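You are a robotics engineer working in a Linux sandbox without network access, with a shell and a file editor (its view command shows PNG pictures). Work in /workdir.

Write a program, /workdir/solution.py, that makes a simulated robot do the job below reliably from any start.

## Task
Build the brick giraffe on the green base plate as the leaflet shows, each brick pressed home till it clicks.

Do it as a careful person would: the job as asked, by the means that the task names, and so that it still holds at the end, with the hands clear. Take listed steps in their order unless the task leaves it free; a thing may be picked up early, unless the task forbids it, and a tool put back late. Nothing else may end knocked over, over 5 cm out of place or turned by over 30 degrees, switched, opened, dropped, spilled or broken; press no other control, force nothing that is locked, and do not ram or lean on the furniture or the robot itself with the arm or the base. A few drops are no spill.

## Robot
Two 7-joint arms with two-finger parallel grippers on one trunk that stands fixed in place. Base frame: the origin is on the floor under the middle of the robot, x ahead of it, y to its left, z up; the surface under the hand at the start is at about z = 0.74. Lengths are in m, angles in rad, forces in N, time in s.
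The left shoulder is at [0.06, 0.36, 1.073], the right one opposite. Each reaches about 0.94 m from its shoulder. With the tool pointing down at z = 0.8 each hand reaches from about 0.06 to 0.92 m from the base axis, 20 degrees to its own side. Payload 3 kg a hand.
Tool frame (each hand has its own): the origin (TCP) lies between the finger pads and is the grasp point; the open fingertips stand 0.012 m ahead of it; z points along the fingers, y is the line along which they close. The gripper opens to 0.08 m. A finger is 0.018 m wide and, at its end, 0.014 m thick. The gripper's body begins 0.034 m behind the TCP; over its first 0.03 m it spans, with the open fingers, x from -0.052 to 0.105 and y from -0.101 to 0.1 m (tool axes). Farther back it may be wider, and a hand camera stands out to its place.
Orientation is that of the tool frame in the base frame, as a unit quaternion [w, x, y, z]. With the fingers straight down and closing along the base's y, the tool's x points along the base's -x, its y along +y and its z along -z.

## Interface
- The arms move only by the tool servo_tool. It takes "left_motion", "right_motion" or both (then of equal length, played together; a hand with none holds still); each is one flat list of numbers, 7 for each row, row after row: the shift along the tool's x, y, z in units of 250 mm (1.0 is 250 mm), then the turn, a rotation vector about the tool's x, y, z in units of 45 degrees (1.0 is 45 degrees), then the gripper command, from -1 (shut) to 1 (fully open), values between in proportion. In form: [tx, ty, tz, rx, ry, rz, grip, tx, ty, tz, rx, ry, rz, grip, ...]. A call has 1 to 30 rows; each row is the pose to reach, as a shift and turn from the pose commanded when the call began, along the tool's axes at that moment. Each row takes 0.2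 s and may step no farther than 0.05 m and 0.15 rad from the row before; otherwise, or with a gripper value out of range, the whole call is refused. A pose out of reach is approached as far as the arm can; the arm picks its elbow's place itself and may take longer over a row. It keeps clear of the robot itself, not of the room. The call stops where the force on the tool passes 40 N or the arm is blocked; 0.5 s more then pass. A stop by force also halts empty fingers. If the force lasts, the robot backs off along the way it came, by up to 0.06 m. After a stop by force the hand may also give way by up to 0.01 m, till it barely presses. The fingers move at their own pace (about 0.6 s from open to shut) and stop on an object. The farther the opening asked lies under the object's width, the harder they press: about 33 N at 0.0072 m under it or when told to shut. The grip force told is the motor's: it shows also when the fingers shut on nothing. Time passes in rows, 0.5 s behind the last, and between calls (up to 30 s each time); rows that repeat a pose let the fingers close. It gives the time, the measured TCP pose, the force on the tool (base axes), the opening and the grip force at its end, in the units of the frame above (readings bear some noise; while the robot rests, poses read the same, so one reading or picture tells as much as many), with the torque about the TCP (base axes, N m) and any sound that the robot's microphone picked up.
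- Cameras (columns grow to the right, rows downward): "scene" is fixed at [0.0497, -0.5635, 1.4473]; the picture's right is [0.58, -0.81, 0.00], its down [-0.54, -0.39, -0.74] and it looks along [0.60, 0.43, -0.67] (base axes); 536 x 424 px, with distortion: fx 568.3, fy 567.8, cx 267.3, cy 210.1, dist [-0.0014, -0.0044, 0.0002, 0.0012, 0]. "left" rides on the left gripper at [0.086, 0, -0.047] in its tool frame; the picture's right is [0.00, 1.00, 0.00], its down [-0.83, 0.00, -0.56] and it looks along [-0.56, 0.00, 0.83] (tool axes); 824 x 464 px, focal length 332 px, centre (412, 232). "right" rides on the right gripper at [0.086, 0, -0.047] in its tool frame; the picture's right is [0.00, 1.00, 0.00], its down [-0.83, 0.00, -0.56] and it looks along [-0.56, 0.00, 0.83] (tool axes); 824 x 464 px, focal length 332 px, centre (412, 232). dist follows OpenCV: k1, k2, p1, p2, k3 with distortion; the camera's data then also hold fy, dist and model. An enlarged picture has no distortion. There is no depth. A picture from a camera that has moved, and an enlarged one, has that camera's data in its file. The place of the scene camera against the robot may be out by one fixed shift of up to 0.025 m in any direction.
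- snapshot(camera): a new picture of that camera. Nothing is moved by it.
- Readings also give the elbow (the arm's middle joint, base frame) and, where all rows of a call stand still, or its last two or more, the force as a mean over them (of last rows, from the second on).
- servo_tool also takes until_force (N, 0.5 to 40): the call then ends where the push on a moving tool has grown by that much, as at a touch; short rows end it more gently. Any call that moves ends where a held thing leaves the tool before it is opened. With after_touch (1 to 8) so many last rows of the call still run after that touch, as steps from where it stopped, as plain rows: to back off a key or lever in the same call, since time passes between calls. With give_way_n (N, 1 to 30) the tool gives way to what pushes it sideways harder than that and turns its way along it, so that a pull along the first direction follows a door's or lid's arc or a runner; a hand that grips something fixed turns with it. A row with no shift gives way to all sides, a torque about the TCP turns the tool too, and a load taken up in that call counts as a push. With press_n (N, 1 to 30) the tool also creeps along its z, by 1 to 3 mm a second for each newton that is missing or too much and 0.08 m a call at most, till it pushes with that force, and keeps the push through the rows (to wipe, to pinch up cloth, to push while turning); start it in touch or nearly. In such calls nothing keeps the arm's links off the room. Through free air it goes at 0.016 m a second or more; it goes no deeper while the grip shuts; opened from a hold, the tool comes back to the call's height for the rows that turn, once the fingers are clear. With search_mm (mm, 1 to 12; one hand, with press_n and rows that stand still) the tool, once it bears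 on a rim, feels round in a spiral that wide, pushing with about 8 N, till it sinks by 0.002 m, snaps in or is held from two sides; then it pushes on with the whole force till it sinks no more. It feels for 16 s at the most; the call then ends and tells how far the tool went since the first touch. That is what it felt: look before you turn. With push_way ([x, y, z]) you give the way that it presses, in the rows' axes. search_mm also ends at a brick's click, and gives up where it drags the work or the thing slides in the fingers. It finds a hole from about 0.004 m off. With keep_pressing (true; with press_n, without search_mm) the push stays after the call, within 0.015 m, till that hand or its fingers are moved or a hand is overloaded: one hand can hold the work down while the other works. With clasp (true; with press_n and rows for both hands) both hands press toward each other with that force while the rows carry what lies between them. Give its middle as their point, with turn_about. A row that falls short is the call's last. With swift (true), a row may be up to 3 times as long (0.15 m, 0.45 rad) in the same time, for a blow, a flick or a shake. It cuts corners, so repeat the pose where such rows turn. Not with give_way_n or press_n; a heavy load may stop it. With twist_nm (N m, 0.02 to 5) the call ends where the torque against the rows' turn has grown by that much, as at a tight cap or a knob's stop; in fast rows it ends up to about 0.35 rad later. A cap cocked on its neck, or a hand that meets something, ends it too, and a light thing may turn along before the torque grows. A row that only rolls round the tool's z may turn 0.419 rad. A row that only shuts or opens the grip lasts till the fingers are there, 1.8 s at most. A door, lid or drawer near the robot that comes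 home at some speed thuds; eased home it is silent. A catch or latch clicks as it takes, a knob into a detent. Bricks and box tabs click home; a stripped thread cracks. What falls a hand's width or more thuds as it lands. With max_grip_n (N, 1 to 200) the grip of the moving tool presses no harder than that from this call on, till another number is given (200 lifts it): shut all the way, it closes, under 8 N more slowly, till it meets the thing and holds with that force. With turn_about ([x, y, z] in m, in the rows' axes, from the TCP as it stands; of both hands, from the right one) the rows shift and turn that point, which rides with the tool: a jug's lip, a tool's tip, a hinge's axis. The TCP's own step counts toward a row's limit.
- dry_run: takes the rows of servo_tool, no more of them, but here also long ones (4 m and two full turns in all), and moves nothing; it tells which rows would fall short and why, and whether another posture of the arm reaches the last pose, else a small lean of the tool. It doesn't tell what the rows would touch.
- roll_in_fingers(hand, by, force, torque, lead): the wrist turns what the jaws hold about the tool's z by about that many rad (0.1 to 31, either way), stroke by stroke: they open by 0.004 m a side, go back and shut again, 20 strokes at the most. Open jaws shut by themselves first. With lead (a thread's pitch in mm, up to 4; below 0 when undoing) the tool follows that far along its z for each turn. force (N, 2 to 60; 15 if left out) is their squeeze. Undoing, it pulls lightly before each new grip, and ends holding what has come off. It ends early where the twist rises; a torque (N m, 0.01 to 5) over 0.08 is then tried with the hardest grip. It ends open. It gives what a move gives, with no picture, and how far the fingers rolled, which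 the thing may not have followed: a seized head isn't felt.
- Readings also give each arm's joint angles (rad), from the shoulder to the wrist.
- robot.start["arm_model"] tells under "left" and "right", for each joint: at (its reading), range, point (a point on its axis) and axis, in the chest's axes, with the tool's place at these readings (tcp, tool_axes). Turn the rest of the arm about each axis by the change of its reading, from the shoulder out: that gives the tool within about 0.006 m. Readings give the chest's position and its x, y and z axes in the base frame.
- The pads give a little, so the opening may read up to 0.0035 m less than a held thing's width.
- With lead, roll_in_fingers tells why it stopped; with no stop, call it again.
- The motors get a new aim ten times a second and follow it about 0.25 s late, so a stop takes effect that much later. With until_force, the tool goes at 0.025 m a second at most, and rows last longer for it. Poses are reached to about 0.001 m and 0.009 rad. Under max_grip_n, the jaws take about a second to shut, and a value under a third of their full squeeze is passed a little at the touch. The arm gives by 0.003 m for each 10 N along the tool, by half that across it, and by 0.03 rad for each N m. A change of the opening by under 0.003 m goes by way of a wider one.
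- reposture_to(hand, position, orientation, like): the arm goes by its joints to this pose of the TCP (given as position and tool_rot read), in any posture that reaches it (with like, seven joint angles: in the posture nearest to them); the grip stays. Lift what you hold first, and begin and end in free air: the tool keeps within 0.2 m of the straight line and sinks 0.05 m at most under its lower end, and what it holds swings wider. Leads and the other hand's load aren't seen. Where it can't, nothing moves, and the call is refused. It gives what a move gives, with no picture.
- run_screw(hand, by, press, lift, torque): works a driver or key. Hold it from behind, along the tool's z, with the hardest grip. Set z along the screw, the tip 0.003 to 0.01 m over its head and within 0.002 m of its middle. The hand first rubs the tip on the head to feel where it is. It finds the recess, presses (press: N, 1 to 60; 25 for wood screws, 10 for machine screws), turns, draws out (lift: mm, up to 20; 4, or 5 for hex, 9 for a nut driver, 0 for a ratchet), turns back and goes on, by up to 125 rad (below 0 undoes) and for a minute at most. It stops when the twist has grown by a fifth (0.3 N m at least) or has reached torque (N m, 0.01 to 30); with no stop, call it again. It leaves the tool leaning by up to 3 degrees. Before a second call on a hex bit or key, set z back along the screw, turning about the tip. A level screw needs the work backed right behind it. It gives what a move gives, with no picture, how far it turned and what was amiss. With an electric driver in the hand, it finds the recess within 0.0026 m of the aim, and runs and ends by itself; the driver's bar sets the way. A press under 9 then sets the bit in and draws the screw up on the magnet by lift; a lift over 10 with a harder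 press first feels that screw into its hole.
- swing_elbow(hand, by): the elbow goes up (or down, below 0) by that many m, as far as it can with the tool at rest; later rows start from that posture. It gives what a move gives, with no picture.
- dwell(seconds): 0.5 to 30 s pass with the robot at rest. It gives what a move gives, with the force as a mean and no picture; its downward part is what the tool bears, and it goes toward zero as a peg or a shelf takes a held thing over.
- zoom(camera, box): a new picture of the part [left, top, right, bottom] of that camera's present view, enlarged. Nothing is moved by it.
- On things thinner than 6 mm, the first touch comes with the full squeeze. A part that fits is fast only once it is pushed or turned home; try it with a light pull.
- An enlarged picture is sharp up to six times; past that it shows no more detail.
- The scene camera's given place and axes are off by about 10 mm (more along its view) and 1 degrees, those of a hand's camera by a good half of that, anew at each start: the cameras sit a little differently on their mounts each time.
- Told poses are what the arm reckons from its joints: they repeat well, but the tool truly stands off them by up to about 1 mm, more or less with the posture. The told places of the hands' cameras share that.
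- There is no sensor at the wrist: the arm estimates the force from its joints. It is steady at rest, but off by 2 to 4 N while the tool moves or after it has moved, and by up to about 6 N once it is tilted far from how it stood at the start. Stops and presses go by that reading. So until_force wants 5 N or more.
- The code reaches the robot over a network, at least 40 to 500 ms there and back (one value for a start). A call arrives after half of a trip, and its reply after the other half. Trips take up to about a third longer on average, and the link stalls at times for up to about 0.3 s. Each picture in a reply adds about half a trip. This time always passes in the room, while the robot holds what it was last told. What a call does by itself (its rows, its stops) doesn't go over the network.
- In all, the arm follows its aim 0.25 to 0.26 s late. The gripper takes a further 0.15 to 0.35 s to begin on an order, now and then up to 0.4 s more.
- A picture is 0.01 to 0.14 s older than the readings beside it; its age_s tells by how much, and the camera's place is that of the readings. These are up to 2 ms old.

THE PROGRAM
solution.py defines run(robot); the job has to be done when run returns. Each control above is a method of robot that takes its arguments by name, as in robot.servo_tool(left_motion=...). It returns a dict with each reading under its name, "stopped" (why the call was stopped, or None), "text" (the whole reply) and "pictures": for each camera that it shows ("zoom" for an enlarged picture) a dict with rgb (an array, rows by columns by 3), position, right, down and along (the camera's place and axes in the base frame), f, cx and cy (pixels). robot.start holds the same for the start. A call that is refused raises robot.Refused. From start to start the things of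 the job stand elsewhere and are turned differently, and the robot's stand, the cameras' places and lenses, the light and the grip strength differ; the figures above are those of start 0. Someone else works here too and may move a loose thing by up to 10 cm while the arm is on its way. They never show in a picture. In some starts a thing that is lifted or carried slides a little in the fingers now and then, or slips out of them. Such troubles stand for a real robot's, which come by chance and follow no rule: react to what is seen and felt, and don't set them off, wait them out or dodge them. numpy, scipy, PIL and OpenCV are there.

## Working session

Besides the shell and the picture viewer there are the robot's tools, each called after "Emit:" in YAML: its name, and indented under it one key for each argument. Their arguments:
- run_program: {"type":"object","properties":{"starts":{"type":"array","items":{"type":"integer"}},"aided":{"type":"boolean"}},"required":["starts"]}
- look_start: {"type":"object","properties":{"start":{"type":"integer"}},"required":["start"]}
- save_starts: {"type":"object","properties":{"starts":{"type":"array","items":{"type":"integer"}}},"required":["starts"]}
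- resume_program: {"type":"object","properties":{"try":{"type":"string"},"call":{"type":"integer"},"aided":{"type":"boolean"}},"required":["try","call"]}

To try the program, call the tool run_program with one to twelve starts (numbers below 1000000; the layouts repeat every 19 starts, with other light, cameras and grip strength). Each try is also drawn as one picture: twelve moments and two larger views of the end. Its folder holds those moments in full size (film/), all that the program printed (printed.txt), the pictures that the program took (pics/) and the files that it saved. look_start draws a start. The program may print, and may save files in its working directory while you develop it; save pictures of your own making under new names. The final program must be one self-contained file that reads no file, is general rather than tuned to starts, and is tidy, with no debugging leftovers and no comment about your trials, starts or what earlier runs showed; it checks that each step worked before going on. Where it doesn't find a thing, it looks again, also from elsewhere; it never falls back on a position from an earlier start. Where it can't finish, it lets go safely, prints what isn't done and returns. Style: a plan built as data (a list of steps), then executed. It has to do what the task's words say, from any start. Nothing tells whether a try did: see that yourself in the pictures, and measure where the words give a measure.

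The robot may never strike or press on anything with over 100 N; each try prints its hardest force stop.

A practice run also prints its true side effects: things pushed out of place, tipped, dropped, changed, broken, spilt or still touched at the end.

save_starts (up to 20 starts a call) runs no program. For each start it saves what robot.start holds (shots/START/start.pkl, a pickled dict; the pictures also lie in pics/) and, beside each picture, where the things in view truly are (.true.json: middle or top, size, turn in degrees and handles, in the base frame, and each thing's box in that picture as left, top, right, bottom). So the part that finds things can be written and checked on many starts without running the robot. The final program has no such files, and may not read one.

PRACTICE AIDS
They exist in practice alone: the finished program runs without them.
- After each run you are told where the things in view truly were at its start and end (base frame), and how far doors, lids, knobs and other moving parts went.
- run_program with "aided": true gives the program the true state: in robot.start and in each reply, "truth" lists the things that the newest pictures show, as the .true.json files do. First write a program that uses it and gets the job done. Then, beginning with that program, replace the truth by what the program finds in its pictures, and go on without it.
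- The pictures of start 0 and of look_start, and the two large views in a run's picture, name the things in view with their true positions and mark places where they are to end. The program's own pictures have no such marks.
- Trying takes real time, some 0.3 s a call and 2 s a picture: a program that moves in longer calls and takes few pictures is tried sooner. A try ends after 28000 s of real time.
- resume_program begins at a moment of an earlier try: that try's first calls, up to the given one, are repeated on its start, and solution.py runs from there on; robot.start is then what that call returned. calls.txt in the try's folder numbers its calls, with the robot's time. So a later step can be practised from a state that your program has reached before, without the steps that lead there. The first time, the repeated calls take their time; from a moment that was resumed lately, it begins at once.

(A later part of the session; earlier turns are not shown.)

Emit:
run_program:
  starts: [0,1,3,4,7,9,11,14]

```text
start 0: the program ran to its end; ended at 1112 s after 449 calls; force stops 0; side effects: none; picture: runs/010_start0/film.png
truly, at the start (base frame, m): green base plate middle [0.619, -0.155, 0.754], turned -80.0 degrees; black two-by-two brick middle [0.748, -0.082, 0.761], turned 17.0 degrees; black two-by-two brick middle [0.702, -0.46, 0.761], turned -33.0 degrees; light green two-by-two brick middle [0.728, -0.321, 0.761], turned -17.0 degrees; yellow two-by-two brick middle [0.519, -0.151, 0.761], turned 43.0 degrees; yellow two-by-two brick middle [0.601, -0.416, 0.761], turned 135.0 degrees; yellow two-by-two brick middle [0.55, 0.368, 0.752], turned -97.0 degrees; yellow two-by-two brick middle [0.719, -0.003, 0.761], turned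 69.0 degrees; yellow two-by-six brick middle [0.551, 0.235, 0.761], turned 148.0 degrees; yellow two-by-two sloped brick middle [0.439, 0.099, 0.752], turned -14.0 degrees; brown two-by-two brick middle [0.658, 0.226, 0.761], turned 74.0 degrees; yellow two-by-two brick middle [0.76, -0.194, 0.761], turned 172.0 degrees; yellow two-by-two sloped brick middle [0.584, 0.005, 0.761], turned 84.0 degrees; brown two-by-two brick middle [0.712, -0.172, 0.761], turned -9.0 degrees; yellow two-by-two brick middle [0.73, 0.139, 0.761], turned 169.0 degrees; brown two-by-two brick middle [0.638, 0.173, 0.761], turned -68.0 degrees
truly, at the end (base frame, m): green base plate middle [0.626, -0.16, 0.754], turned -79.0 degrees; black two-by-two brick middle [0.617, -0.113, 0.767], turned 11.0 degrees; black two-by-two brick middle [0.629, -0.176, 0.767], turned 11.0 degrees; light green two-by-two brick middle [0.606, -0.229, 0.767], turned 11.0 degrees; yellow two-by-two brick middle [0.617, -0.113, 0.786], turned 11.0 degrees; yellow two-by-two brick middle [0.617, -0.113, 0.806], turned 101.0 degrees; yellow two-by-two brick middle [0.628, -0.175, 0.921], turned -79.0 degrees; yellow two-by-two brick middle [0.629, -0.176, 0.805], turned 101.0 degrees; yellow two-by-six brick middle [0.623, -0.145, 0.825], turned 101.0 degrees; yellow two-by-two sloped brick middle [0.623, -0.145, 0.863], turned 101.0 degrees; brown two-by-two brick middle [0.628, -0.176, 0.902], turned 101.0 degrees; yellow two-by-two brick middle [0.629, -0.176, 0.786], turned -169.0 degrees; yellow two-by-two sloped brick middle [0.617, -0.113, 0.844], turned 101.0 degrees; brown two-by-two brick middle [0.623, -0.145, 0.844], turned -79.0 degrees; yellow two-by-two brick middle [0.629, -0.176, 0.844],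 turned -169.0 degrees; brown two-by-two brick middle [0.629, -0.176, 0.863], turned -79.0 degrees
  trouble: the brick slipped out of the fingers
  trouble: the model is not where it was
  trouble: the brick is not where it was seen
  trouble: the model is not where it was
  trouble: the model is not where it was
  trouble: the model is not where it was
  trouble: the model is not where it was
not done: leaflet step 11, black horn
19 of 20 bricks clicked home
real 1922 sim 1112.1

start 1: the program ran to its end; ended at 655 s after 311 calls; force stops 6, the hardest at 47 N; side effects: none; picture: runs/010_start1/film.png
truly, at the start (base frame, m): green base plate middle [0.504, -0.147, 0.754], turned 176.0 degrees; black two-by-two brick middle [0.706, -0.339, 0.761], turned 84.0 degrees; black two-by-two brick middle [0.5, -0.459, 0.761], turned -165.0 degrees; light green two-by-two brick middle [0.642, -0.102, 0.761], turned -139.0 degrees; yellow two-by-two brick middle [0.69, -0.174, 0.761], turned 87.0 degrees; yellow two-by-two brick middle [0.576, -0.425, 0.761], turned 155.0 degrees; yellow two-by-two brick middle [0.766, 0.153, 0.752], turned -44.0 degrees; yellow two-by-two brick middle [0.522, -0.301, 0.761], turned 82.0 degrees; yellow two-by-six brick middle [0.551, 0.065, 0.761], turned -120.0 degrees; yellow two-by-two sloped brick middle [0.541, 0.249, 0.761], turned -167.0 degrees; brown two-by-two brick middle [0.502, 0.378, 0.752], turned -95.0 degrees; yellow two-by-two brick middle [0.613, 0.175, 0.761], turned -16.0 degrees; yellow two-by-two sloped brick middle [0.471, 0.002, 0.761], turned 131.0 degrees; brown two-by-two brick middle [0.491, -0.41, 0.761], turned -91.0 degrees; yellow two-by-two brick middle [0.438, 0.368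, 0.752], turned -120.0 degrees; brown two-by-two brick middle [0.7, 0.346, 0.752], turned -31.0 degrees
truly, at the end (base frame, m): green base plate middle [0.496, -0.182, 0.756], turned 120.0 degrees; black two-by-two brick middle [0.472, -0.141, 0.771], turned 30.0 degrees; black two-by-two brick middle [0.504, -0.196, 0.769], turned 120.0 degrees; light green two-by-two brick middle [0.5, -0.253, 0.768], turned -150.0 degrees; yellow two-by-two brick middle [0.504, -0.196, 0.788], turned 30.0 degrees; yellow two-by-two brick middle [0.504, -0.197, 0.807], turned 120.0 degrees; yellow two-by-two brick middle [0.509, -0.328, 0.77], turned 180.0 degrees; yellow two-by-two brick middle [0.473, -0.141, 0.809], turned 30.0 degrees; yellow two-by-six brick middle [0.489, -0.169, 0.828], turned 120.0 degrees; yellow two-by-two sloped brick middle [0.49, -0.171, 0.866], turned 120.0 degrees; brown two-by-two brick middle [0.515, -0.274, 0.79], turned -60.0 degrees; yellow two-by-two brick middle [0.517, -0.257, 0.797], turned 120.0 degrees; yellow two-by-two sloped brick middle [0.474, -0.142, 0.848], turned 120.0 degrees; brown two-by-two brick middle [0.489, -0.17, 0.847], turned -151.0 degrees; yellow two-by-two brick middle [0.513, -0.292, 0.783], turned 179.0 degrees; brown two-by-two brick middle [0.511, -0.31, 0.777], turned 179.0 degrees
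  trouble: the model is not where it was
  trouble: the right hand did not get where it was sent
  trouble: the right hand did not get where it was sent
  trouble: the right hand did not get where it was sent
  trouble: the right hand did not get where it was sent
  trouble: the right hand did not get where it was sent
  trouble: the right hand did not get where it was sent
not done: leaflet step 10, yellow 2x3 slope
not done: leaflet step 11, black horn
not done: leaflet step 11, black horn
17 of 20 bricks clicked home
real 1200 sim 654.6

start 3: the program ran to its end; ended at 554 s after 243 calls; force stops 0; side effects: none; picture: runs/010_start3/film.png
truly, at the start (base frame, m): green base plate middle [0.611, -0.053, 0.754], turned -130.0 degrees; black two-by-two brick middle [0.646, -0.214, 0.761], turned 7.0 degrees; black two-by-two brick middle [0.642, -0.365, 0.761], turned -144.0 degrees; light green two-by-two brick middle [0.602, -0.265, 0.761], turned -114.0 degrees; yellow two-by-two brick middle [0.577, -0.339, 0.761], turned -117.0 degrees; yellow two-by-two brick middle [0.78, -0.417, 0.761], turned 170.0 degrees; yellow two-by-two brick middle [0.579, 0.099, 0.761], turned 167.0 degrees; yellow two-by-two brick middle [0.703, -0.324, 0.761], turned -109.0 degrees; yellow two-by-six brick middle [0.811, 0.362, 0.752], turned -132.0 degrees; yellow two-by-two sloped brick middle [0.589, 0.369, 0.752], turned -18.0 degrees; brown two-by-two brick middle [0.689, 0.183, 0.761], turned 93.0 degrees; yellow two-by-two brick middle [0.695, 0.359, 0.752], turned 58.0 degrees; yellow two-by-two sloped brick middle [0.604, 0.233, 0.761], turned -77.0 degrees; brown two-by-two brick middle [0.491, -0.206, 0.752], turned -150.0 degrees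; yellow two-by-two brick middle [0.755, 0.095, 0.761], turned -178.0 degrees; brown two-by-two brick middle [0.757, 0.144, 0.761], turned 79.0 degrees
truly, at the end (base frame, m): green base plate middle [0.616, -0.052, 0.754], turned -132.0 degrees; black two-by-two brick middle [0.584, -0.088, 0.767], turned 48.0 degrees; black two-by-two brick middle [0.627, -0.04, 0.767], turned -132.0 degrees; light green two-by-two brick middle [0.682, -0.026, 0.767], turned -132.0 degrees; yellow two-by-two brick middle [0.584, -0.088, 0.786], turned -132.0 degrees; yellow two-by-two brick middle [0.78, -0.417, 0.761], turned 170.0 degrees; yellow two-by-two brick middle [0.584, -0.088, 0.806], turned 138.0 degrees; yellow two-by-two brick middle [0.627, -0.04, 0.786], turned -132.0 degrees; yellow two-by-six brick middle [0.606, -0.064, 0.825], turned -132.0 degrees; yellow two-by-two sloped brick middle [0.589, 0.369, 0.752], turned -18.0 degrees; brown two-by-two brick middle [0.606, -0.064, 0.844], turned 48.0 degrees; yellow two-by-two brick middle [0.627, -0.041, 0.844], turned 49.0 degrees; yellow two-by-two sloped brick middle [0.584, -0.088, 0.844], turned -132.0 degrees; brown two-by-two brick middle [0.491, -0.206, 0.752], turned -150.0 degrees; yellow two-by-two brick middle [0.627, -0.04, 0.806], turned 138.0 degrees; brown two-by-two brick middle [0.691, 0.06, 0.761], turned -118.0 degrees
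  trouble: the brick slipped out of the fingers
  trouble: the brick is not where it was seen
  trouble: the brick is not where it was seen
  trouble: the brick is not where it was seen
  trouble: the brick is not where it was seen
  trouble: the brick is not where it was seen
not done: leaflet step 7, brown 2x2
not done: leaflet step 7, yellow 2x2 slope
not done: leaflet step 8, yellow 2x2
not done: leaflet step 8, brown 2x2
not done: leaflet step 9, yellow 2x2
not done: leaflet step 9, yellow 2x3
not done: leaflet step 10, yellow 2x3 slope
not done: leaflet step 11, black horn
not done: leaflet step 11, black horn
11 of 20 bricks clicked home
real 1031 sim 554.1

start 4: the program ran to its end; ended at 315 s after 137 calls; force stops 1, the hardest at 40 N; side effects: none; picture: runs/010_start4/film.png
truly, at the start (base frame, m): green base plate middle [0.482, 0.045, 0.754], turned -151.0 degrees; black two-by-two brick middle [0.632, 0.157, 0.761], turned -43.0 degrees; black two-by-two brick middle [0.423, -0.17, 0.761], turned -143.0 degrees; light green two-by-two brick middle [0.611, 0.02, 0.761], turned -75.0 degrees; yellow two-by-two brick middle [0.393, -0.294, 0.761], turned -135.0 degrees; yellow two-by-two brick middle [0.634, -0.17, 0.761], turned -77.0 degrees; yellow two-by-two brick middle [0.432, 0.182, 0.761], turned 7.0 degrees; yellow two-by-two brick middle [0.463, -0.294, 0.761], turned -171.0 degrees; yellow two-by-six brick middle [0.509, 0.411, 0.761], turned -170.0 degrees; yellow two-by-two sloped brick middle [0.471, 0.297, 0.761], turned -142.0 degrees; brown two-by-two brick middle [0.549, 0.169, 0.761], turned -36.0 degrees; yellow two-by-two brick middle [0.566, 0.308, 0.761], turned -82.0 degrees; yellow two-by-two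 sloped brick middle [0.61, 0.493, 0.752], turned 54.0 degrees; brown two-by-two brick middle [0.599, -0.28, 0.761], turned -34.0 degrees; yellow two-by-two brick middle [0.501, 0.518, 0.752], turned 122.0 degrees; brown two-by-two brick middle [0.658, 0.423, 0.761], turned -117.0 degrees
truly, at the end (base frame, m): green base plate middle [0.482, 0.045, 0.754], turned -150.0 degrees; black two-by-two brick middle [0.468, 0.037, 0.767], turned -60.0 degrees; black two-by-two brick middle [0.524, 0.069, 0.767], turned -150.0 degrees; light green two-by-two brick middle [0.411, 0.041, 0.767], turned -60.0 degrees; yellow two-by-two brick middle [0.393, -0.294, 0.761], turned -135.0 degrees; yellow two-by-two brick middle [0.468, 0.037, 0.805], turned -60.0 degrees; yellow two-by-two brick middle [0.524, 0.069, 0.786], turned 29.0 degrees; yellow two-by-two brick middle [0.463, -0.294, 0.761], turned -171.0 degrees; yellow two-by-six brick middle [0.509, 0.411, 0.761], turned -170.0 degrees; yellow two-by-two sloped brick middle [0.471, 0.297, 0.761], turned -142.0 degrees; brown two-by-two brick middle [0.549, 0.169, 0.761], turned -36.0 degrees; yellow two-by-two brick middle [0.468, 0.037, 0.786], turned -60.0 degrees; yellow two-by-two sloped brick middle [0.61, 0.493, 0.752], turned 54.0 degrees; brown two-by-two brick middle [0.599, -0.28, 0.761], turned -34.0 degrees; yellow two-by-two brick middle [0.501, 0.518, 0.752], turned 122.0 degrees; brown two-by-two brick middle [0.659, 0.423, 0.761], turned -117.0 degrees
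  trouble: the right hand did not get where it was sent
  trouble: the right hand did not get where it was sent
  trouble: the right hand did not get where it was sent
  trouble: the right hand did not get where it was sent
  trouble: the right hand did not get where it was sent
  trouble: the right hand did not get where it was sent
  trouble: the right hand did not get where it was sent
not done: leaflet step 5, yellow 2x6
not done: leaflet step 6, yellow 2x2
not done: leaflet step 6, brown 2x2
not done: leaflet step 6, yellow 2x2 slope
not done: leaflet step 7, brown 2x2
not done: leaflet step 7, yellow 2x2 slope
not done: leaflet step 8, yellow 2x2
not done: leaflet step 8, brown 2x2
not done: leaflet step 9, yellow 2x2
not done: leaflet step 9, yellow 2x3
not done: leaflet step 10, yellow 2x3 slope
not done: leaflet step 11, black horn
not done: leaflet step 11, black horn
7 of 20 bricks clicked home
real 537 sim 314.4

start 7: the program ran to its end; ended at 764 s after 359 calls; force stops 0; side effects: none; picture: runs/010_start7/film.png
truly, at the start (base frame, m): green base plate middle [0.607, -0.098, 0.754], turned 91.0 degrees; black two-by-two brick middle [0.635, -0.257, 0.761], turned 171.0 degrees; black two-by-two brick middle [0.707, -0.379, 0.761], turned -78.0 degrees; light green two-by-two brick middle [0.599, -0.459, 0.761], turned -133.0 degrees; yellow two-by-two brick middle [0.699, -0.083, 0.761], turned 119.0 degrees; yellow two-by-two brick middle [0.549, -0.386, 0.761], turned -100.0 degrees; yellow two-by-two brick middle [0.557, 0.364, 0.752], turned 75.0 degrees; yellow two-by-two brick middle [0.54, -0.448, 0.761], turned -110.0 degrees; yellow two-by-six brick middle [0.73, 0.156, 0.761], turned -121.0 degrees;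 yellow two-by-two sloped brick middle [0.755, -0.042, 0.761], turned -169.0 degrees; brown two-by-two brick middle [0.546, 0.081, 0.761], turned 98.0 degrees; yellow two-by-two brick middle [0.498, 0.374, 0.752], turned -175.0 degrees; yellow two-by-two sloped brick middle [0.545, 0.03, 0.761], turned -179.0 degrees; brown two-by-two brick middle [0.5, -0.167, 0.761], turned -134.0 degrees; yellow two-by-two brick middle [0.698, 0.029, 0.761], turned 84.0 degrees; brown two-by-two brick middle [0.641, 0.369, 0.752], turned -137.0 degrees
truly, at the end (base frame, m): green base plate middle [0.613, -0.099, 0.754], turned 91.0 degrees; black two-by-two brick middle [0.612, -0.051, 0.767], turned -179.0 degrees; black two-by-two brick middle [0.613, -0.115, 0.767], turned -89.0 degrees; light green two-by-two brick middle [0.582, -0.164, 0.767], turned -89.0 degrees; yellow two-by-two brick middle [0.612, -0.051, 0.786], turned 91.0 degrees; yellow two-by-two brick middle [0.613, -0.115, 0.786], turned -89.0 degrees; yellow two-by-two brick middle [0.614, -0.115, 0.882], turned 1.0 degrees; yellow two-by-two brick middle [0.613, -0.115, 0.805], turned -89.0 degrees; yellow two-by-six brick middle [0.613, -0.083, 0.825], turned -89.0 degrees; yellow two-by-two sloped brick middle [0.614, -0.083, 0.863], turned 91.0 degrees; brown two-by-two brick middle [0.614, -0.115, 0.863], turned 91.0 degrees; yellow two-by-two brick middle [0.615, -0.115, 0.921], turned -179.0 degrees; yellow two-by-two sloped brick middle [0.613, -0.051, 0.844], turned 91.0 degrees; brown two-by-two brick middle [0.613, -0.083, 0.844], turned -89.0 degrees; yellow two-by-two brick middle [0.613, -0.051, 0.806], turned 91.0 degrees; brown two-by-two brick middle [0.614, -0.115, 0.901], turned -179.0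 degrees
  trouble: the brick slipped out of the fingers
  trouble: the brick slipped out of the fingers
20 of 20 bricks clicked home
real 1348 sim 764.2

start 9: the program ran to its end; ended at 840 s after 388 calls; force stops 7, the hardest at 76 N; side effects: none; picture: runs/010_start9/film.png
truly, at the start (base frame, m): green base plate middle [0.557, -0.048, 0.754], turned 91.0 degrees; black two-by-two brick middle [0.563, -0.167, 0.761], turned -28.0 degrees; black two-by-two brick middle [0.475, -0.166, 0.761], turned -150.0 degrees; light green two-by-two brick middle [0.468, -0.107, 0.761], turned -135.0 degrees; yellow two-by-two brick middle [0.644, -0.356, 0.761], turned 30.0 degrees; yellow two-by-two brick middle [0.66, -0.018, 0.761], turned -83.0 degrees; yellow two-by-two brick middle [0.418, 0.401, 0.752], turned -21.0 degrees; yellow two-by-two brick middle [0.392, -0.309, 0.752], turned 61.0 degrees; yellow two-by-six brick middle [0.469, 0.258, 0.761], turned 116.0 degrees; yellow two-by-two sloped brick middle [0.654, 0.152, 0.761], turned -178.0 degrees; brown two-by-two brick middle [0.552, 0.328, 0.761], turned -1.0 degrees; yellow two-by-two brick middle [0.389, 0.341, 0.752], turned -177.0 degrees; yellow two-by-two sloped brick middle [0.557, 0.407, 0.752], turned 67.0 degrees; brown two-by-two brick middle [0.698, -0.247, 0.761], turned 7.0 degrees; yellow two-by-two brick middle [0.494, 0.409, 0.752], turned 73.0 degrees; brown two-by-two brick middle [0.486, 0.113, 0.761], turned -172.0 degrees
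truly, at the end (base frame, m): green base plate middle [0.557, -0.124, 0.754], turned 78.0 degrees; black two-by-two brick middle [0.56, -0.108, 0.767], turned -12.0 degrees; black two-by-two brick middle [0.548, -0.171, 0.767], turned 168.0 degrees; light green two-by-two brick middle [0.601, -0.068, 0.767], turned 168.0 degrees; yellow two-by-two brick middle [0.548, -0.171, 0.806], turned -12.0 degrees; yellow two-by-two brick middle [0.548, -0.171, 0.786], turned -102.0 degrees; yellow two-by-two brick middle [0.561, -0.107, 0.845], turned -12.0 degrees; yellow two-by-two brick middle [0.523, -0.275, 0.765], turned -20.0 degrees; yellow two-by-six brick middle [0.554, -0.14, 0.825], turned 78.0 degrees; yellow two-by-two sloped brick middle [0.548, -0.171, 0.844], turned -102.0 degrees; brown two-by-two brick middle [0.561, -0.106, 0.864], turned -12.0 degrees; yellow two-by-two brick middle [0.56, -0.108, 0.805], turned 168.0 degrees; yellow two-by-two sloped brick middle [0.554, -0.14, 0.863], turned -102.0 degrees; brown two-by-two brick middle [0.517, -0.293, 0.765], turned -20.0 degrees; yellow two-by-two brick middle [0.51, -0.311, 0.765], turned -125.0 degrees; brown two-by-two brick middle [0.554, -0.14, 0.844], turned 168.0 degrees
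  trouble: the fingers met something on the way down
  trouble: the fingers met something on the way down
  trouble: the fingers met something on the way down
  trouble: the fingers met something on the way down
  trouble: the fingers met something on the way down
  trouble: the model is not where it was
  trouble: the right hand did not get where it was sent
  trouble: the right hand did not get where it was sent
  trouble: the right hand did not get where it was sent
  trouble: the right hand did not get where it was sent
  trouble: the right hand did not get where it was sent
  trouble: the right hand did not get where it was sent
not done: leaflet step 10, yellow 2x3 slope
not done: leaflet step 11, black horn
not done: leaflet step 11, black horn
17 of 20 bricks clicked home
real 1565 sim 839.5

start 11: the program ran to its end; ended at 940 s after 361 calls; force stops 3, the hardest at 52 N; side effects: none; picture: runs/010_start11/film.png
truly, at the start (base frame, m): green base plate middle [0.442, -0.176, 0.754], turned 12.0 degrees; black two-by-two brick middle [0.42, -0.512, 0.761], turned -66.0 degrees; black two-by-two brick middle [0.306, -0.486, 0.761], turned 88.0 degrees; light green two-by-two brick middle [0.363, -0.448, 0.761], turned -87.0 degrees; yellow two-by-two brick middle [0.357, -0.317, 0.761], turned 150.0 degrees; yellow two-by-two brick middle [0.376, -0.025, 0.761], turned 27.0 degrees; yellow two-by-two brick middle [0.469, -0.484, 0.761], turned -179.0 degrees; yellow two-by-six brick middle [0.357, 0.174, 0.761], turned -91.0 degrees; yellow two-by-two sloped brick middle [0.511, 0.075, 0.761], turned -133.0 degrees; brown two-by-two brick middle [0.294, 0.101, 0.761], turned 67.0 degrees; yellow two-by-two brick middle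 [0.605, 0.2, 0.752], turned 53.0 degrees; yellow two-by-two sloped brick middle [0.415, 0.123, 0.761], turned -175.0 degrees; brown two-by-two brick middle [0.488, -0.309, 0.761], turned 41.0 degrees; yellow two-by-two brick middle [0.453, -0.001, 0.761], turned -73.0 degrees; brown two-by-two brick middle [0.497, 0.215, 0.761], turned 51.0 degrees; yellow two-by-two brick middle [0.401, 0.308, 0.752], turned 152.0 degrees
truly, at the end (base frame, m): green base plate middle [0.458, -0.133, 0.754], turned -55.0 degrees; black two-by-two brick middle [0.45, -0.119, 0.769], turned -145.0 degrees; black two-by-two brick middle [0.486, -0.172, 0.768], turned 35.0 degrees; light green two-by-two brick middle [0.447, -0.062, 0.767], turned -144.0 degrees; yellow two-by-two brick middle [0.454, -0.116, 0.807], turned 124.0 degrees; yellow two-by-two brick middle [0.361, -0.035, 0.765], turned 175.0 degrees; yellow two-by-two brick middle [0.452, -0.118, 0.788], turned -55.0 degrees; yellow two-by-two brick middle [0.358, -0.073, 0.765], turned -5.0 degrees; yellow two-by-six brick middle [0.474, -0.141, 0.827], turned 124.0 degrees; yellow two-by-two sloped brick middle [0.478, -0.137, 0.865], turned -56.0 degrees; brown two-by-two brick middle [0.359, -0.054, 0.765], turned 175.0 degrees; yellow two-by-two brick middle [0.49, -0.169, 0.807], turned -56.0 degrees; yellow two-by-two sloped brick middle [0.494, -0.165, 0.847], turned -56.0 degrees; brown two-by-two brick middle [0.476, -0.139, 0.846], turned -146.0 degrees; yellow two-by-two brick middle [0.488, -0.17, 0.788], turned -145.0 degrees; brown two-by-two brick middle [0.363, -0.016, 0.765], turned -5.0 degrees
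  trouble: the brick is not where it was seen
  trouble: the right hand did not get where it was sent
  trouble: the right hand did not get where it was sent
  trouble: the model is not where it was
  trouble: the left hand did not get where it was sent
  trouble: the left hand did not get where it was sent
  trouble: the left hand did not get where it was sent
  trouble: the brick is not where it was seen
  trouble: no yellow 2x3 slope can be taken
not done: leaflet step 10, yellow 2x3 slope
not done: leaflet step 11, black horn
not done: leaflet step 11, black horn
17 of 20 bricks clicked home
real 1579 sim 940.1

start 14: the program ran to its end; ended at 754 s after 356 calls; force stops 4, the hardest at 47 N; side effects: none; picture: runs/010_start14/film.png
truly, at the start (base frame, m): green base plate middle [0.527, -0.071, 0.754], turned -92.0 degrees; black two-by-two brick middle [0.74, -0.12, 0.761], turned 70.0 degrees; black two-by-two brick middle [0.657, -0.422, 0.761], turned -89.0 degrees; light green two-by-two brick middle [0.706, -0.413, 0.761], turned -70.0 degrees; yellow two-by-two brick middle [0.694, -0.261, 0.761], turned -134.0 degrees; yellow two-by-two brick middle [0.604, -0.275, 0.761], turned -161.0 degrees; yellow two-by-two brick middle [0.688, 0.029, 0.761], turned 92.0 degrees; yellow two-by-two brick middle [0.6, -0.41, 0.761], turned -174.0 degrees; yellow two-by-six brick middle [0.52, 0.388, 0.752], turned -164.0 degrees; yellow two-by-two sloped brick middle [0.517, 0.172, 0.761], turned -155.0 degrees; brown two-by-two brick middle [0.75, 0.434, 0.752], turned 50.0 degrees; yellow two-by-two brick middle [0.735, 0.248, 0.761], turned 33.0 degrees; yellow two-by-two sloped brick middle [0.618, 0.438, 0.752], turned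 113.0 degrees; brown two-by-two brick middle [0.643, -0.331, 0.761], turned -62.0 degrees; yellow two-by-two brick middle [0.691, 0.108, 0.761], turned 127.0 degrees; brown two-by-two brick middle [0.611, 0.124, 0.761], turned -138.0 degrees
truly, at the end (base frame, m): green base plate middle [0.55, -0.165, 0.754], turned -106.0 degrees; black two-by-two brick middle [0.538, -0.211, 0.768], turned 74.0 degrees; black two-by-two brick middle [0.555, -0.149, 0.768], turned -106.0 degrees; light green two-by-two brick middle [0.598, -0.112, 0.767], turned -106.0 degrees; yellow two-by-two brick middle [0.539, -0.211, 0.806], turned -106.0 degrees; yellow two-by-two brick middle [0.538, -0.211, 0.787], turned 164.0 degrees; yellow two-by-two brick middle [0.556, -0.149, 0.787], turned 74.0 degrees; yellow two-by-two brick middle [0.557, -0.15, 0.806], turned 164.0 degrees; yellow two-by-six brick middle [0.549, -0.181, 0.825], turned 74.0 degrees; yellow two-by-two sloped brick middle [0.541, -0.212, 0.845], turned -106.0 degrees; brown two-by-two brick middle [0.568, -0.295, 0.765], turned -56.0 degrees; yellow two-by-two brick middle [0.553, -0.305, 0.765], turned -145.0 degrees; yellow two-by-two sloped brick middle [0.55, -0.181, 0.864], turned -106.0 degrees; brown two-by-two brick middle [0.559, -0.149, 0.864], turned -16.0 degrees; yellow two-by-two brick middle [0.558, -0.15, 0.845], turned 74.0 degrees; brown two-by-two brick middle [0.549, -0.181, 0.845], turned 164.0 degrees
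  trouble: the views of the base plate disagree
  trouble: the model is not where it was
  trouble: the right hand did not get where it was sent
  trouble: the right hand did not get where it was sent
  trouble: the right hand did not get where it was sent
  trouble: the right hand did not get where it was sent
  trouble: no yellow 2x3 slope can be taken
not done: leaflet step 10, yellow 2x3 slope
not done: leaflet step 11, black horn
not done: leaflet step 11, black horn
17 of 20 bricks clicked home
real 1427 sim 754.3
```

View /workdir/runs/010_start7/film.png

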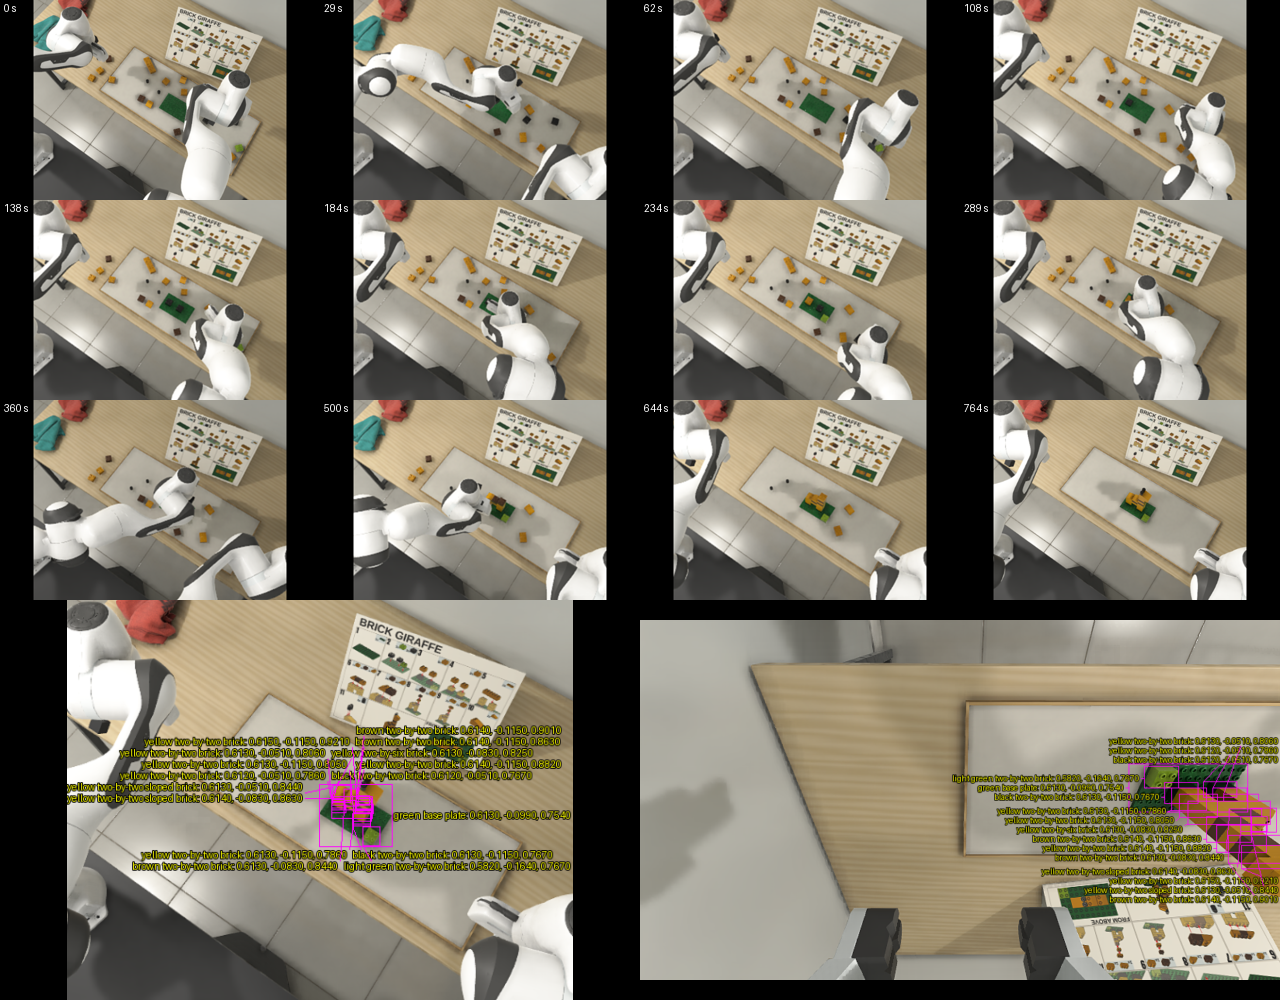

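```bash
cd /workdir; ls runs/010_start7 runs/010_start7/film; grep -n "======== 16" -A60 runs/010_start7/trace.txt | cut -c1-230 | head -75
```

```text
runs/010_start7:
calls.txt
film
film.png
log.pkl
pics
printed.txt
solution.py
trace.txt

runs/010_start7/film:
00_0s.png
01_29s.png
02_62s.png
03_108s.png
04_138s.png
05_184s.png
06_234s.png
07_289s.png
08_360s.png
09_500s.png
10_644s.png
11_764s.png
495:  584.2 carry_out ======== 16 yellow 2x3
496-  584.2 pick right yellow 2x3 [ 546.9 -287.   749.1] h36.5 tilt0.0 grip [-8.   0.  18.5] h180.0 tilt0.0 open 0.045 cost 0.44
497-  587.7     play l 14  [ 459.1  342.7 1100.3] h-0.1 tilt0.1 err [-0.9 -0.4  0.3] F [-0.8 -0.9  0.9] op 0.0432 g 0.0  
498-  590.5     play r 11  [ 553.4 -283.   797.5] h36.4 tilt0.3 err [ 0.  -0.8 -0.1] F [-0.6  1.1 -1. ] op 0.046 g 0.0  
499-  590.5     look 56 right f=655
500-  590.5     locate pinpoint sup 0.87 seen 0.50 [ 1.1 -0.2 -0. ] r[ 0.  -0.  -0.4]
501-  592.9     play r 5 {'until_force': 9} [ 553.7 -281.2  767.4] h36.4 tilt0.4 err [-0.7  0.6 -0.2] F [-0.5  1.1  0.5] op 0.046 g 0.2  
502-  594.0     play r 1  [ 553.7 -281.2  767.4] h36.4 tilt0.4 err [0. 0. 0.] F [-1.   0.8  1. ] op 0.0311 g 20.3  
503-  597.0     play r 13  [ 600.7 -148.1  965.6] h80.0 tilt0.7 err [-10.  -34.5 -20.6] F [ 1.1  1.6 -1.1] op 0.0 g 15.3 STOP stopped in row 12 (right hand): the held thing left the tool; the comm HEARD thud
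504-  597.0 PRINT   trouble: the brick slipped out of the fingers
505-  597.0 recover 
506-  598.8     play r 4  [ 599.3 -149.9 1011.2] h80.0 tilt0.5 err [-1.4 -1.8  0.6] F [ 0.8  4.1 -0.5] op 0.0432 g 0.1  
507-  598.8 survey 
508-  602.0     play r 13  [ 542.  -376.9 1017.4] h-0.3 tilt14.9 err [-0.6 -0.1  0.2] F [-0.3  3.5 -1.9] op 0.08 g 0.1  
509-  602.0     look 57 right f=332
510-  604.3     play r 8  [ 541.1 -136.2 1016.8] h0.2 tilt14.6 err [-1.5  0.6 -0.4] F [ 0.5  1.1 -0.4] op 0.08 g 0.1  
511-  604.3     look 58 right f=332
512-  607.3     play r 11  [ 459.9 -500.3 1099.9] h-0.0 tilt0.3 err [-0.1 -0.3 -0.1] F [0.5 2.2 0.3] op 0.08 g 0.0  
513-  609.6     play l 8  [ 540.9  101.4 1009.6] h-0.1 tilt14.8 err [-0.5 -0.2 -0.2] F [-0.3  1.   0.1] op 0.08 g 0.1  
514-  609.6     look 59 left f=332
515-  611.9     play l 8  [ 540.5  342.  1010. ] h-0.1 tilt14.8 err [-0.9  0.4  0.2] F [-1.4  2.   1.5] op 0.08 g 0.0  
516-  611.9     look 60 left f=332
517-  611.9   -> survey plate [611.3 -97.4 748.5] h-89.0 tilt0.0 stock {('black', None): 1}
518:  611.9 carry_out ======== 16 yellow 2x3
519-  611.9 pick right yellow 2x3 [ 562.1 -249.4  748.5] h49.1 tilt0.0 grip [-8.   0.  18.5] h180.0 tilt0.0 open 0.045 cost 0.40
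520-  643.6     play l 5  [ 460.9  342.  1100.5] h0.2 tilt0.1 err [ 0.9 -1.7  0.5] F [-1.1  0.   0.9] op 0.08 g 0.2  
521-  647.0     play r 14  [ 567.3 -243.4  797.2] h49.0 tilt0.3 err [-0.1 -0.1  0.2] F [0.8 1.9 0.1] op 0.046 g 0.1  
522-  647.0     look 61 right f=649
523-  647.0     locate pinpoint sup 0.88 seen 0.50 [0.1 0.2 0.6] r[ 0.  -0.  -0.1]
524-  649.4     play r 5 {'until_force': 9} [ 567.8 -242.4  766.6] h49.0 tilt0.3 err [ 0.1  0.3 -0.4] F [1.1 2.1 1.6] op 0.046 g 0.0  
525-  651.1     play r 1  [ 568.  -242.8  766.7] h49.0 tilt0.5 err [ 0.2 -0.4  0.1] F [0.3 1.9 1.5] op 0.0311 g 20.9  
526-  654.1     play r 12  [ 611.9 -114.   986.9] h90.8 tilt0.5 err [-0.  -0.8  0.8] F [-0.7  0.   0.2] op 0.0311 g 21.4  
527-  654.1 sight 
528-  654.1     look 62 right f=492
529-  654.1     locate sight sup 0.84 seen 0.38 [0.5 0.3 0.8] r[ 0.  -0.1 -0. ]
530-  654.1     locate sight sup 0.86 seen 0.47 [-0.5  0.6  0.5] r[ 0.   0.  -0.3]
531-  654.1   -> sight plate [611.9 -96.9 749. ] h-89.2 tilt0.0 grip [-8.6  0.  17.4] h-180.0 tilt0.4
532-  654.1 lower 
533-  656.7     play r 5 {'until_force': 9} [ 612.  -112.2  952.8] h91.3 tilt0.5 err [-0.1  0.1  0. ] F [0.1 1.3 1.4] op 0.0311 g 20.5  
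534-  657.7     play r 2  [ 612.1 -112.3  952.8] h90.8 tilt0.5 err [ 0. -0.  0.] F [0.4 0.6 0.9] op 0.0311 g 21.5  
535-  659.6     play r 8 {'until_force': 6} [ 612.5 -112.6  948.7] h90.8 tilt0.3 err [ 0.4 -0.3  4.9] F [0.1 1.3 2.6] op 0.0311 g 21.3 STOP stopped in row 7 (right hand): the force on the tool changed by as muc 
536-  659.6   -> lower rel [0.4 0.3 2.9] r[-0.3 -0.1  0. ]
537-  659.6 press 
538-  661.8     play r 8 {'press_n': 20} [ 612.8 -112.   945.9] h90.8 tilt0.4 err [ 0.3  0.6 -2.8] F [-0.1 -0.3 20.2] op 0.0311 g 21.3  HEARD click
539-  661.8   -> press True rel [-0.2  0.6  0.1] r[-0.2 -0.2  0. ]
540-  664.2     play r 4  [ 612.4 -112.4  981.4] h90.6 tilt0.4 err [-0.4 -0.4 -9.5] F [ 0.6  1.4 -0.6] op 0.0432 g 0.0  
541-  664.2 carry_out ======== 17 yellow 2x3 slope
542-  664.2 pick right yellow 2x3 slope [ 690.8 -240.8  748.5] h-108.6 tilt0.0 grip [-11.8   0.   18.5] h180.0 tilt21.2 open 0.045 cost 0.37
543-  667.6     play r 13  [ 694.6 -229.9  797.2] h71.2 tilt21.3 err [ 0.1 -0.2  0.2] F [0.6 1.1 0.7] op 0.0451 g 0.1  
544-  667.6     look 63 right f=518
545-  667.6     locate pinpoint sup 0.85 seen 0.28 [-0.4 -0.1  0.7] r[ 0.  -0.   0.1]
546-  670.1     play r 5 {'until_force': 9} [ 695.1 -227.8  767.2] h71.7 tilt21.0 err [0.2 0.2 0.2] F [0.  1.6 2.2] op 0.0451 g 0.0  
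547-  671.8     play r 1  [ 695.1 -227.9  767.2] h71.7 tilt21.0 err [ 0.  -0.1  0. ] F [0.3 1.6 2.8] op 0.0312 g 21.1  
548-  671.8 lay_down [524.6  22.2 748.5] h-172.1 tilt0.0
549-  677.4     play r 24  [536.7  24.1 781. ] h8.0 tilt21.5 err [ 0.3  0.4 -1.2] F [0.6 0.9 1.2] op 0.0312 g 21.2  
550-  679.4     play r 7 {'until_force': 6} [536.7  23.8 767.1] h8.1 tilt21.2 err [0.3 0.1 2.9] F [-0.2 -0.2  2.4] op 0.0312 g 21.1 STOP stopped in row 7 (right hand): the force on the tool changed by as muc 
551-  681.1     play r 4  [536.7  23.3 811.6] h8.0 tilt21.2 err [ 0.  -0.5 -0.5] F [ 0.5  2.4 -1. ] op 0.0432 g 0.1  
552-  681.1 pick left yellow 2x3 slope [524.9  22.4 748.5] h-172.1 tilt0.0 grip [-8.   0.  18.5] h-0.0 tilt0.0 open 0.045 cost 0.72
553-  685.8     play r 20  [ 459.8 -499.8 1099.9] h0.3 tilt0.3 err [-0.2  0.2 -0.1] F [ 0.6  2.  -1.6] op 0.0432 g 0.1  
554-  691.8     play l 27  [532.4  23.5 797.2] h-172.0 tilt0.2 err [-0.5 -0.   0.2] F [-1.2 -0.3  1.5] op 0.046 g 0.0  
555-  691.8     look 64 left f=767
556-  691.8     locate pinpoint sup 0.86 seen 0.30 [ 3.4  0.6 -0.1] r[-0. -0. -0.]
557-  694.2     play l 5 {'until_force': 9} [530.5  22.2 767.1] h-172.1 tilt0.4 err [ 0.8 -0.2  0.1] F [-0.3  1.4  0.2] op 0.046 g 0.0  
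558-  695.4     play l 1  [530.5  22.1 767.1] h-172.1 tilt0.4 err [ 0.  -0.1  0. ] F [-1.   1.9 -0.5] op 0.0311 g 20.8  
559-  699.8     play l 18  [ 610.2 -111.5 1006.5] h-89.3 tilt0.2 err [-2.3  0.6  0.3] F [-0.7  0.8  0.7] op 0.0309 g 20.5  
560-  699.8 sight 
561-  699.8     look 65 left f=663
562-  699.8     locate sight sup 0.32 seen 0.27 [-4.4  0.7 -3. ] r[-1.   2.9 -1.1]
563-  699.8     locate sight sup 0.83 seen 0.24 [-13.5   0.3 -10.7] r[-0.4 29.2 -0.4]
564-  699.8     locate sight sup 0.79 seen 0.52 [ 0.9 -0.3 -0.6] r[-0.  -0.   0.1]
565-  699.8   -> sight plate [611.6 -97.8 748.3] h-89.1 tilt0.0 grip [-9.9 -0.1 25. ] h0.3 tilt6.5
566-  699.8 lower 
567-  702.2     play l 4 {'until_force': 9} [ 611.6 -111.9  979.2] h-89.0 tilt6.6 err [-0.1  0.1  0.3] F [-1.7  1.5  1.3] op 0.0309 g 20.9  
568-  704.1     play l 8 {'until_force': 6} [ 612.1 -112.7  975.5] h-89.0 tilt6.6 err [ 0.4 -0.7  5.6] F [-3.  -0.5  1.8] op 0.0309 g 20.9 STOP stopped in row 7 (left hand): the force on the tool changed by as much 
569-  704.1   -> lower rel [0.8 0.3 3.6] r[ 0.  -0.1 -0.2]
```

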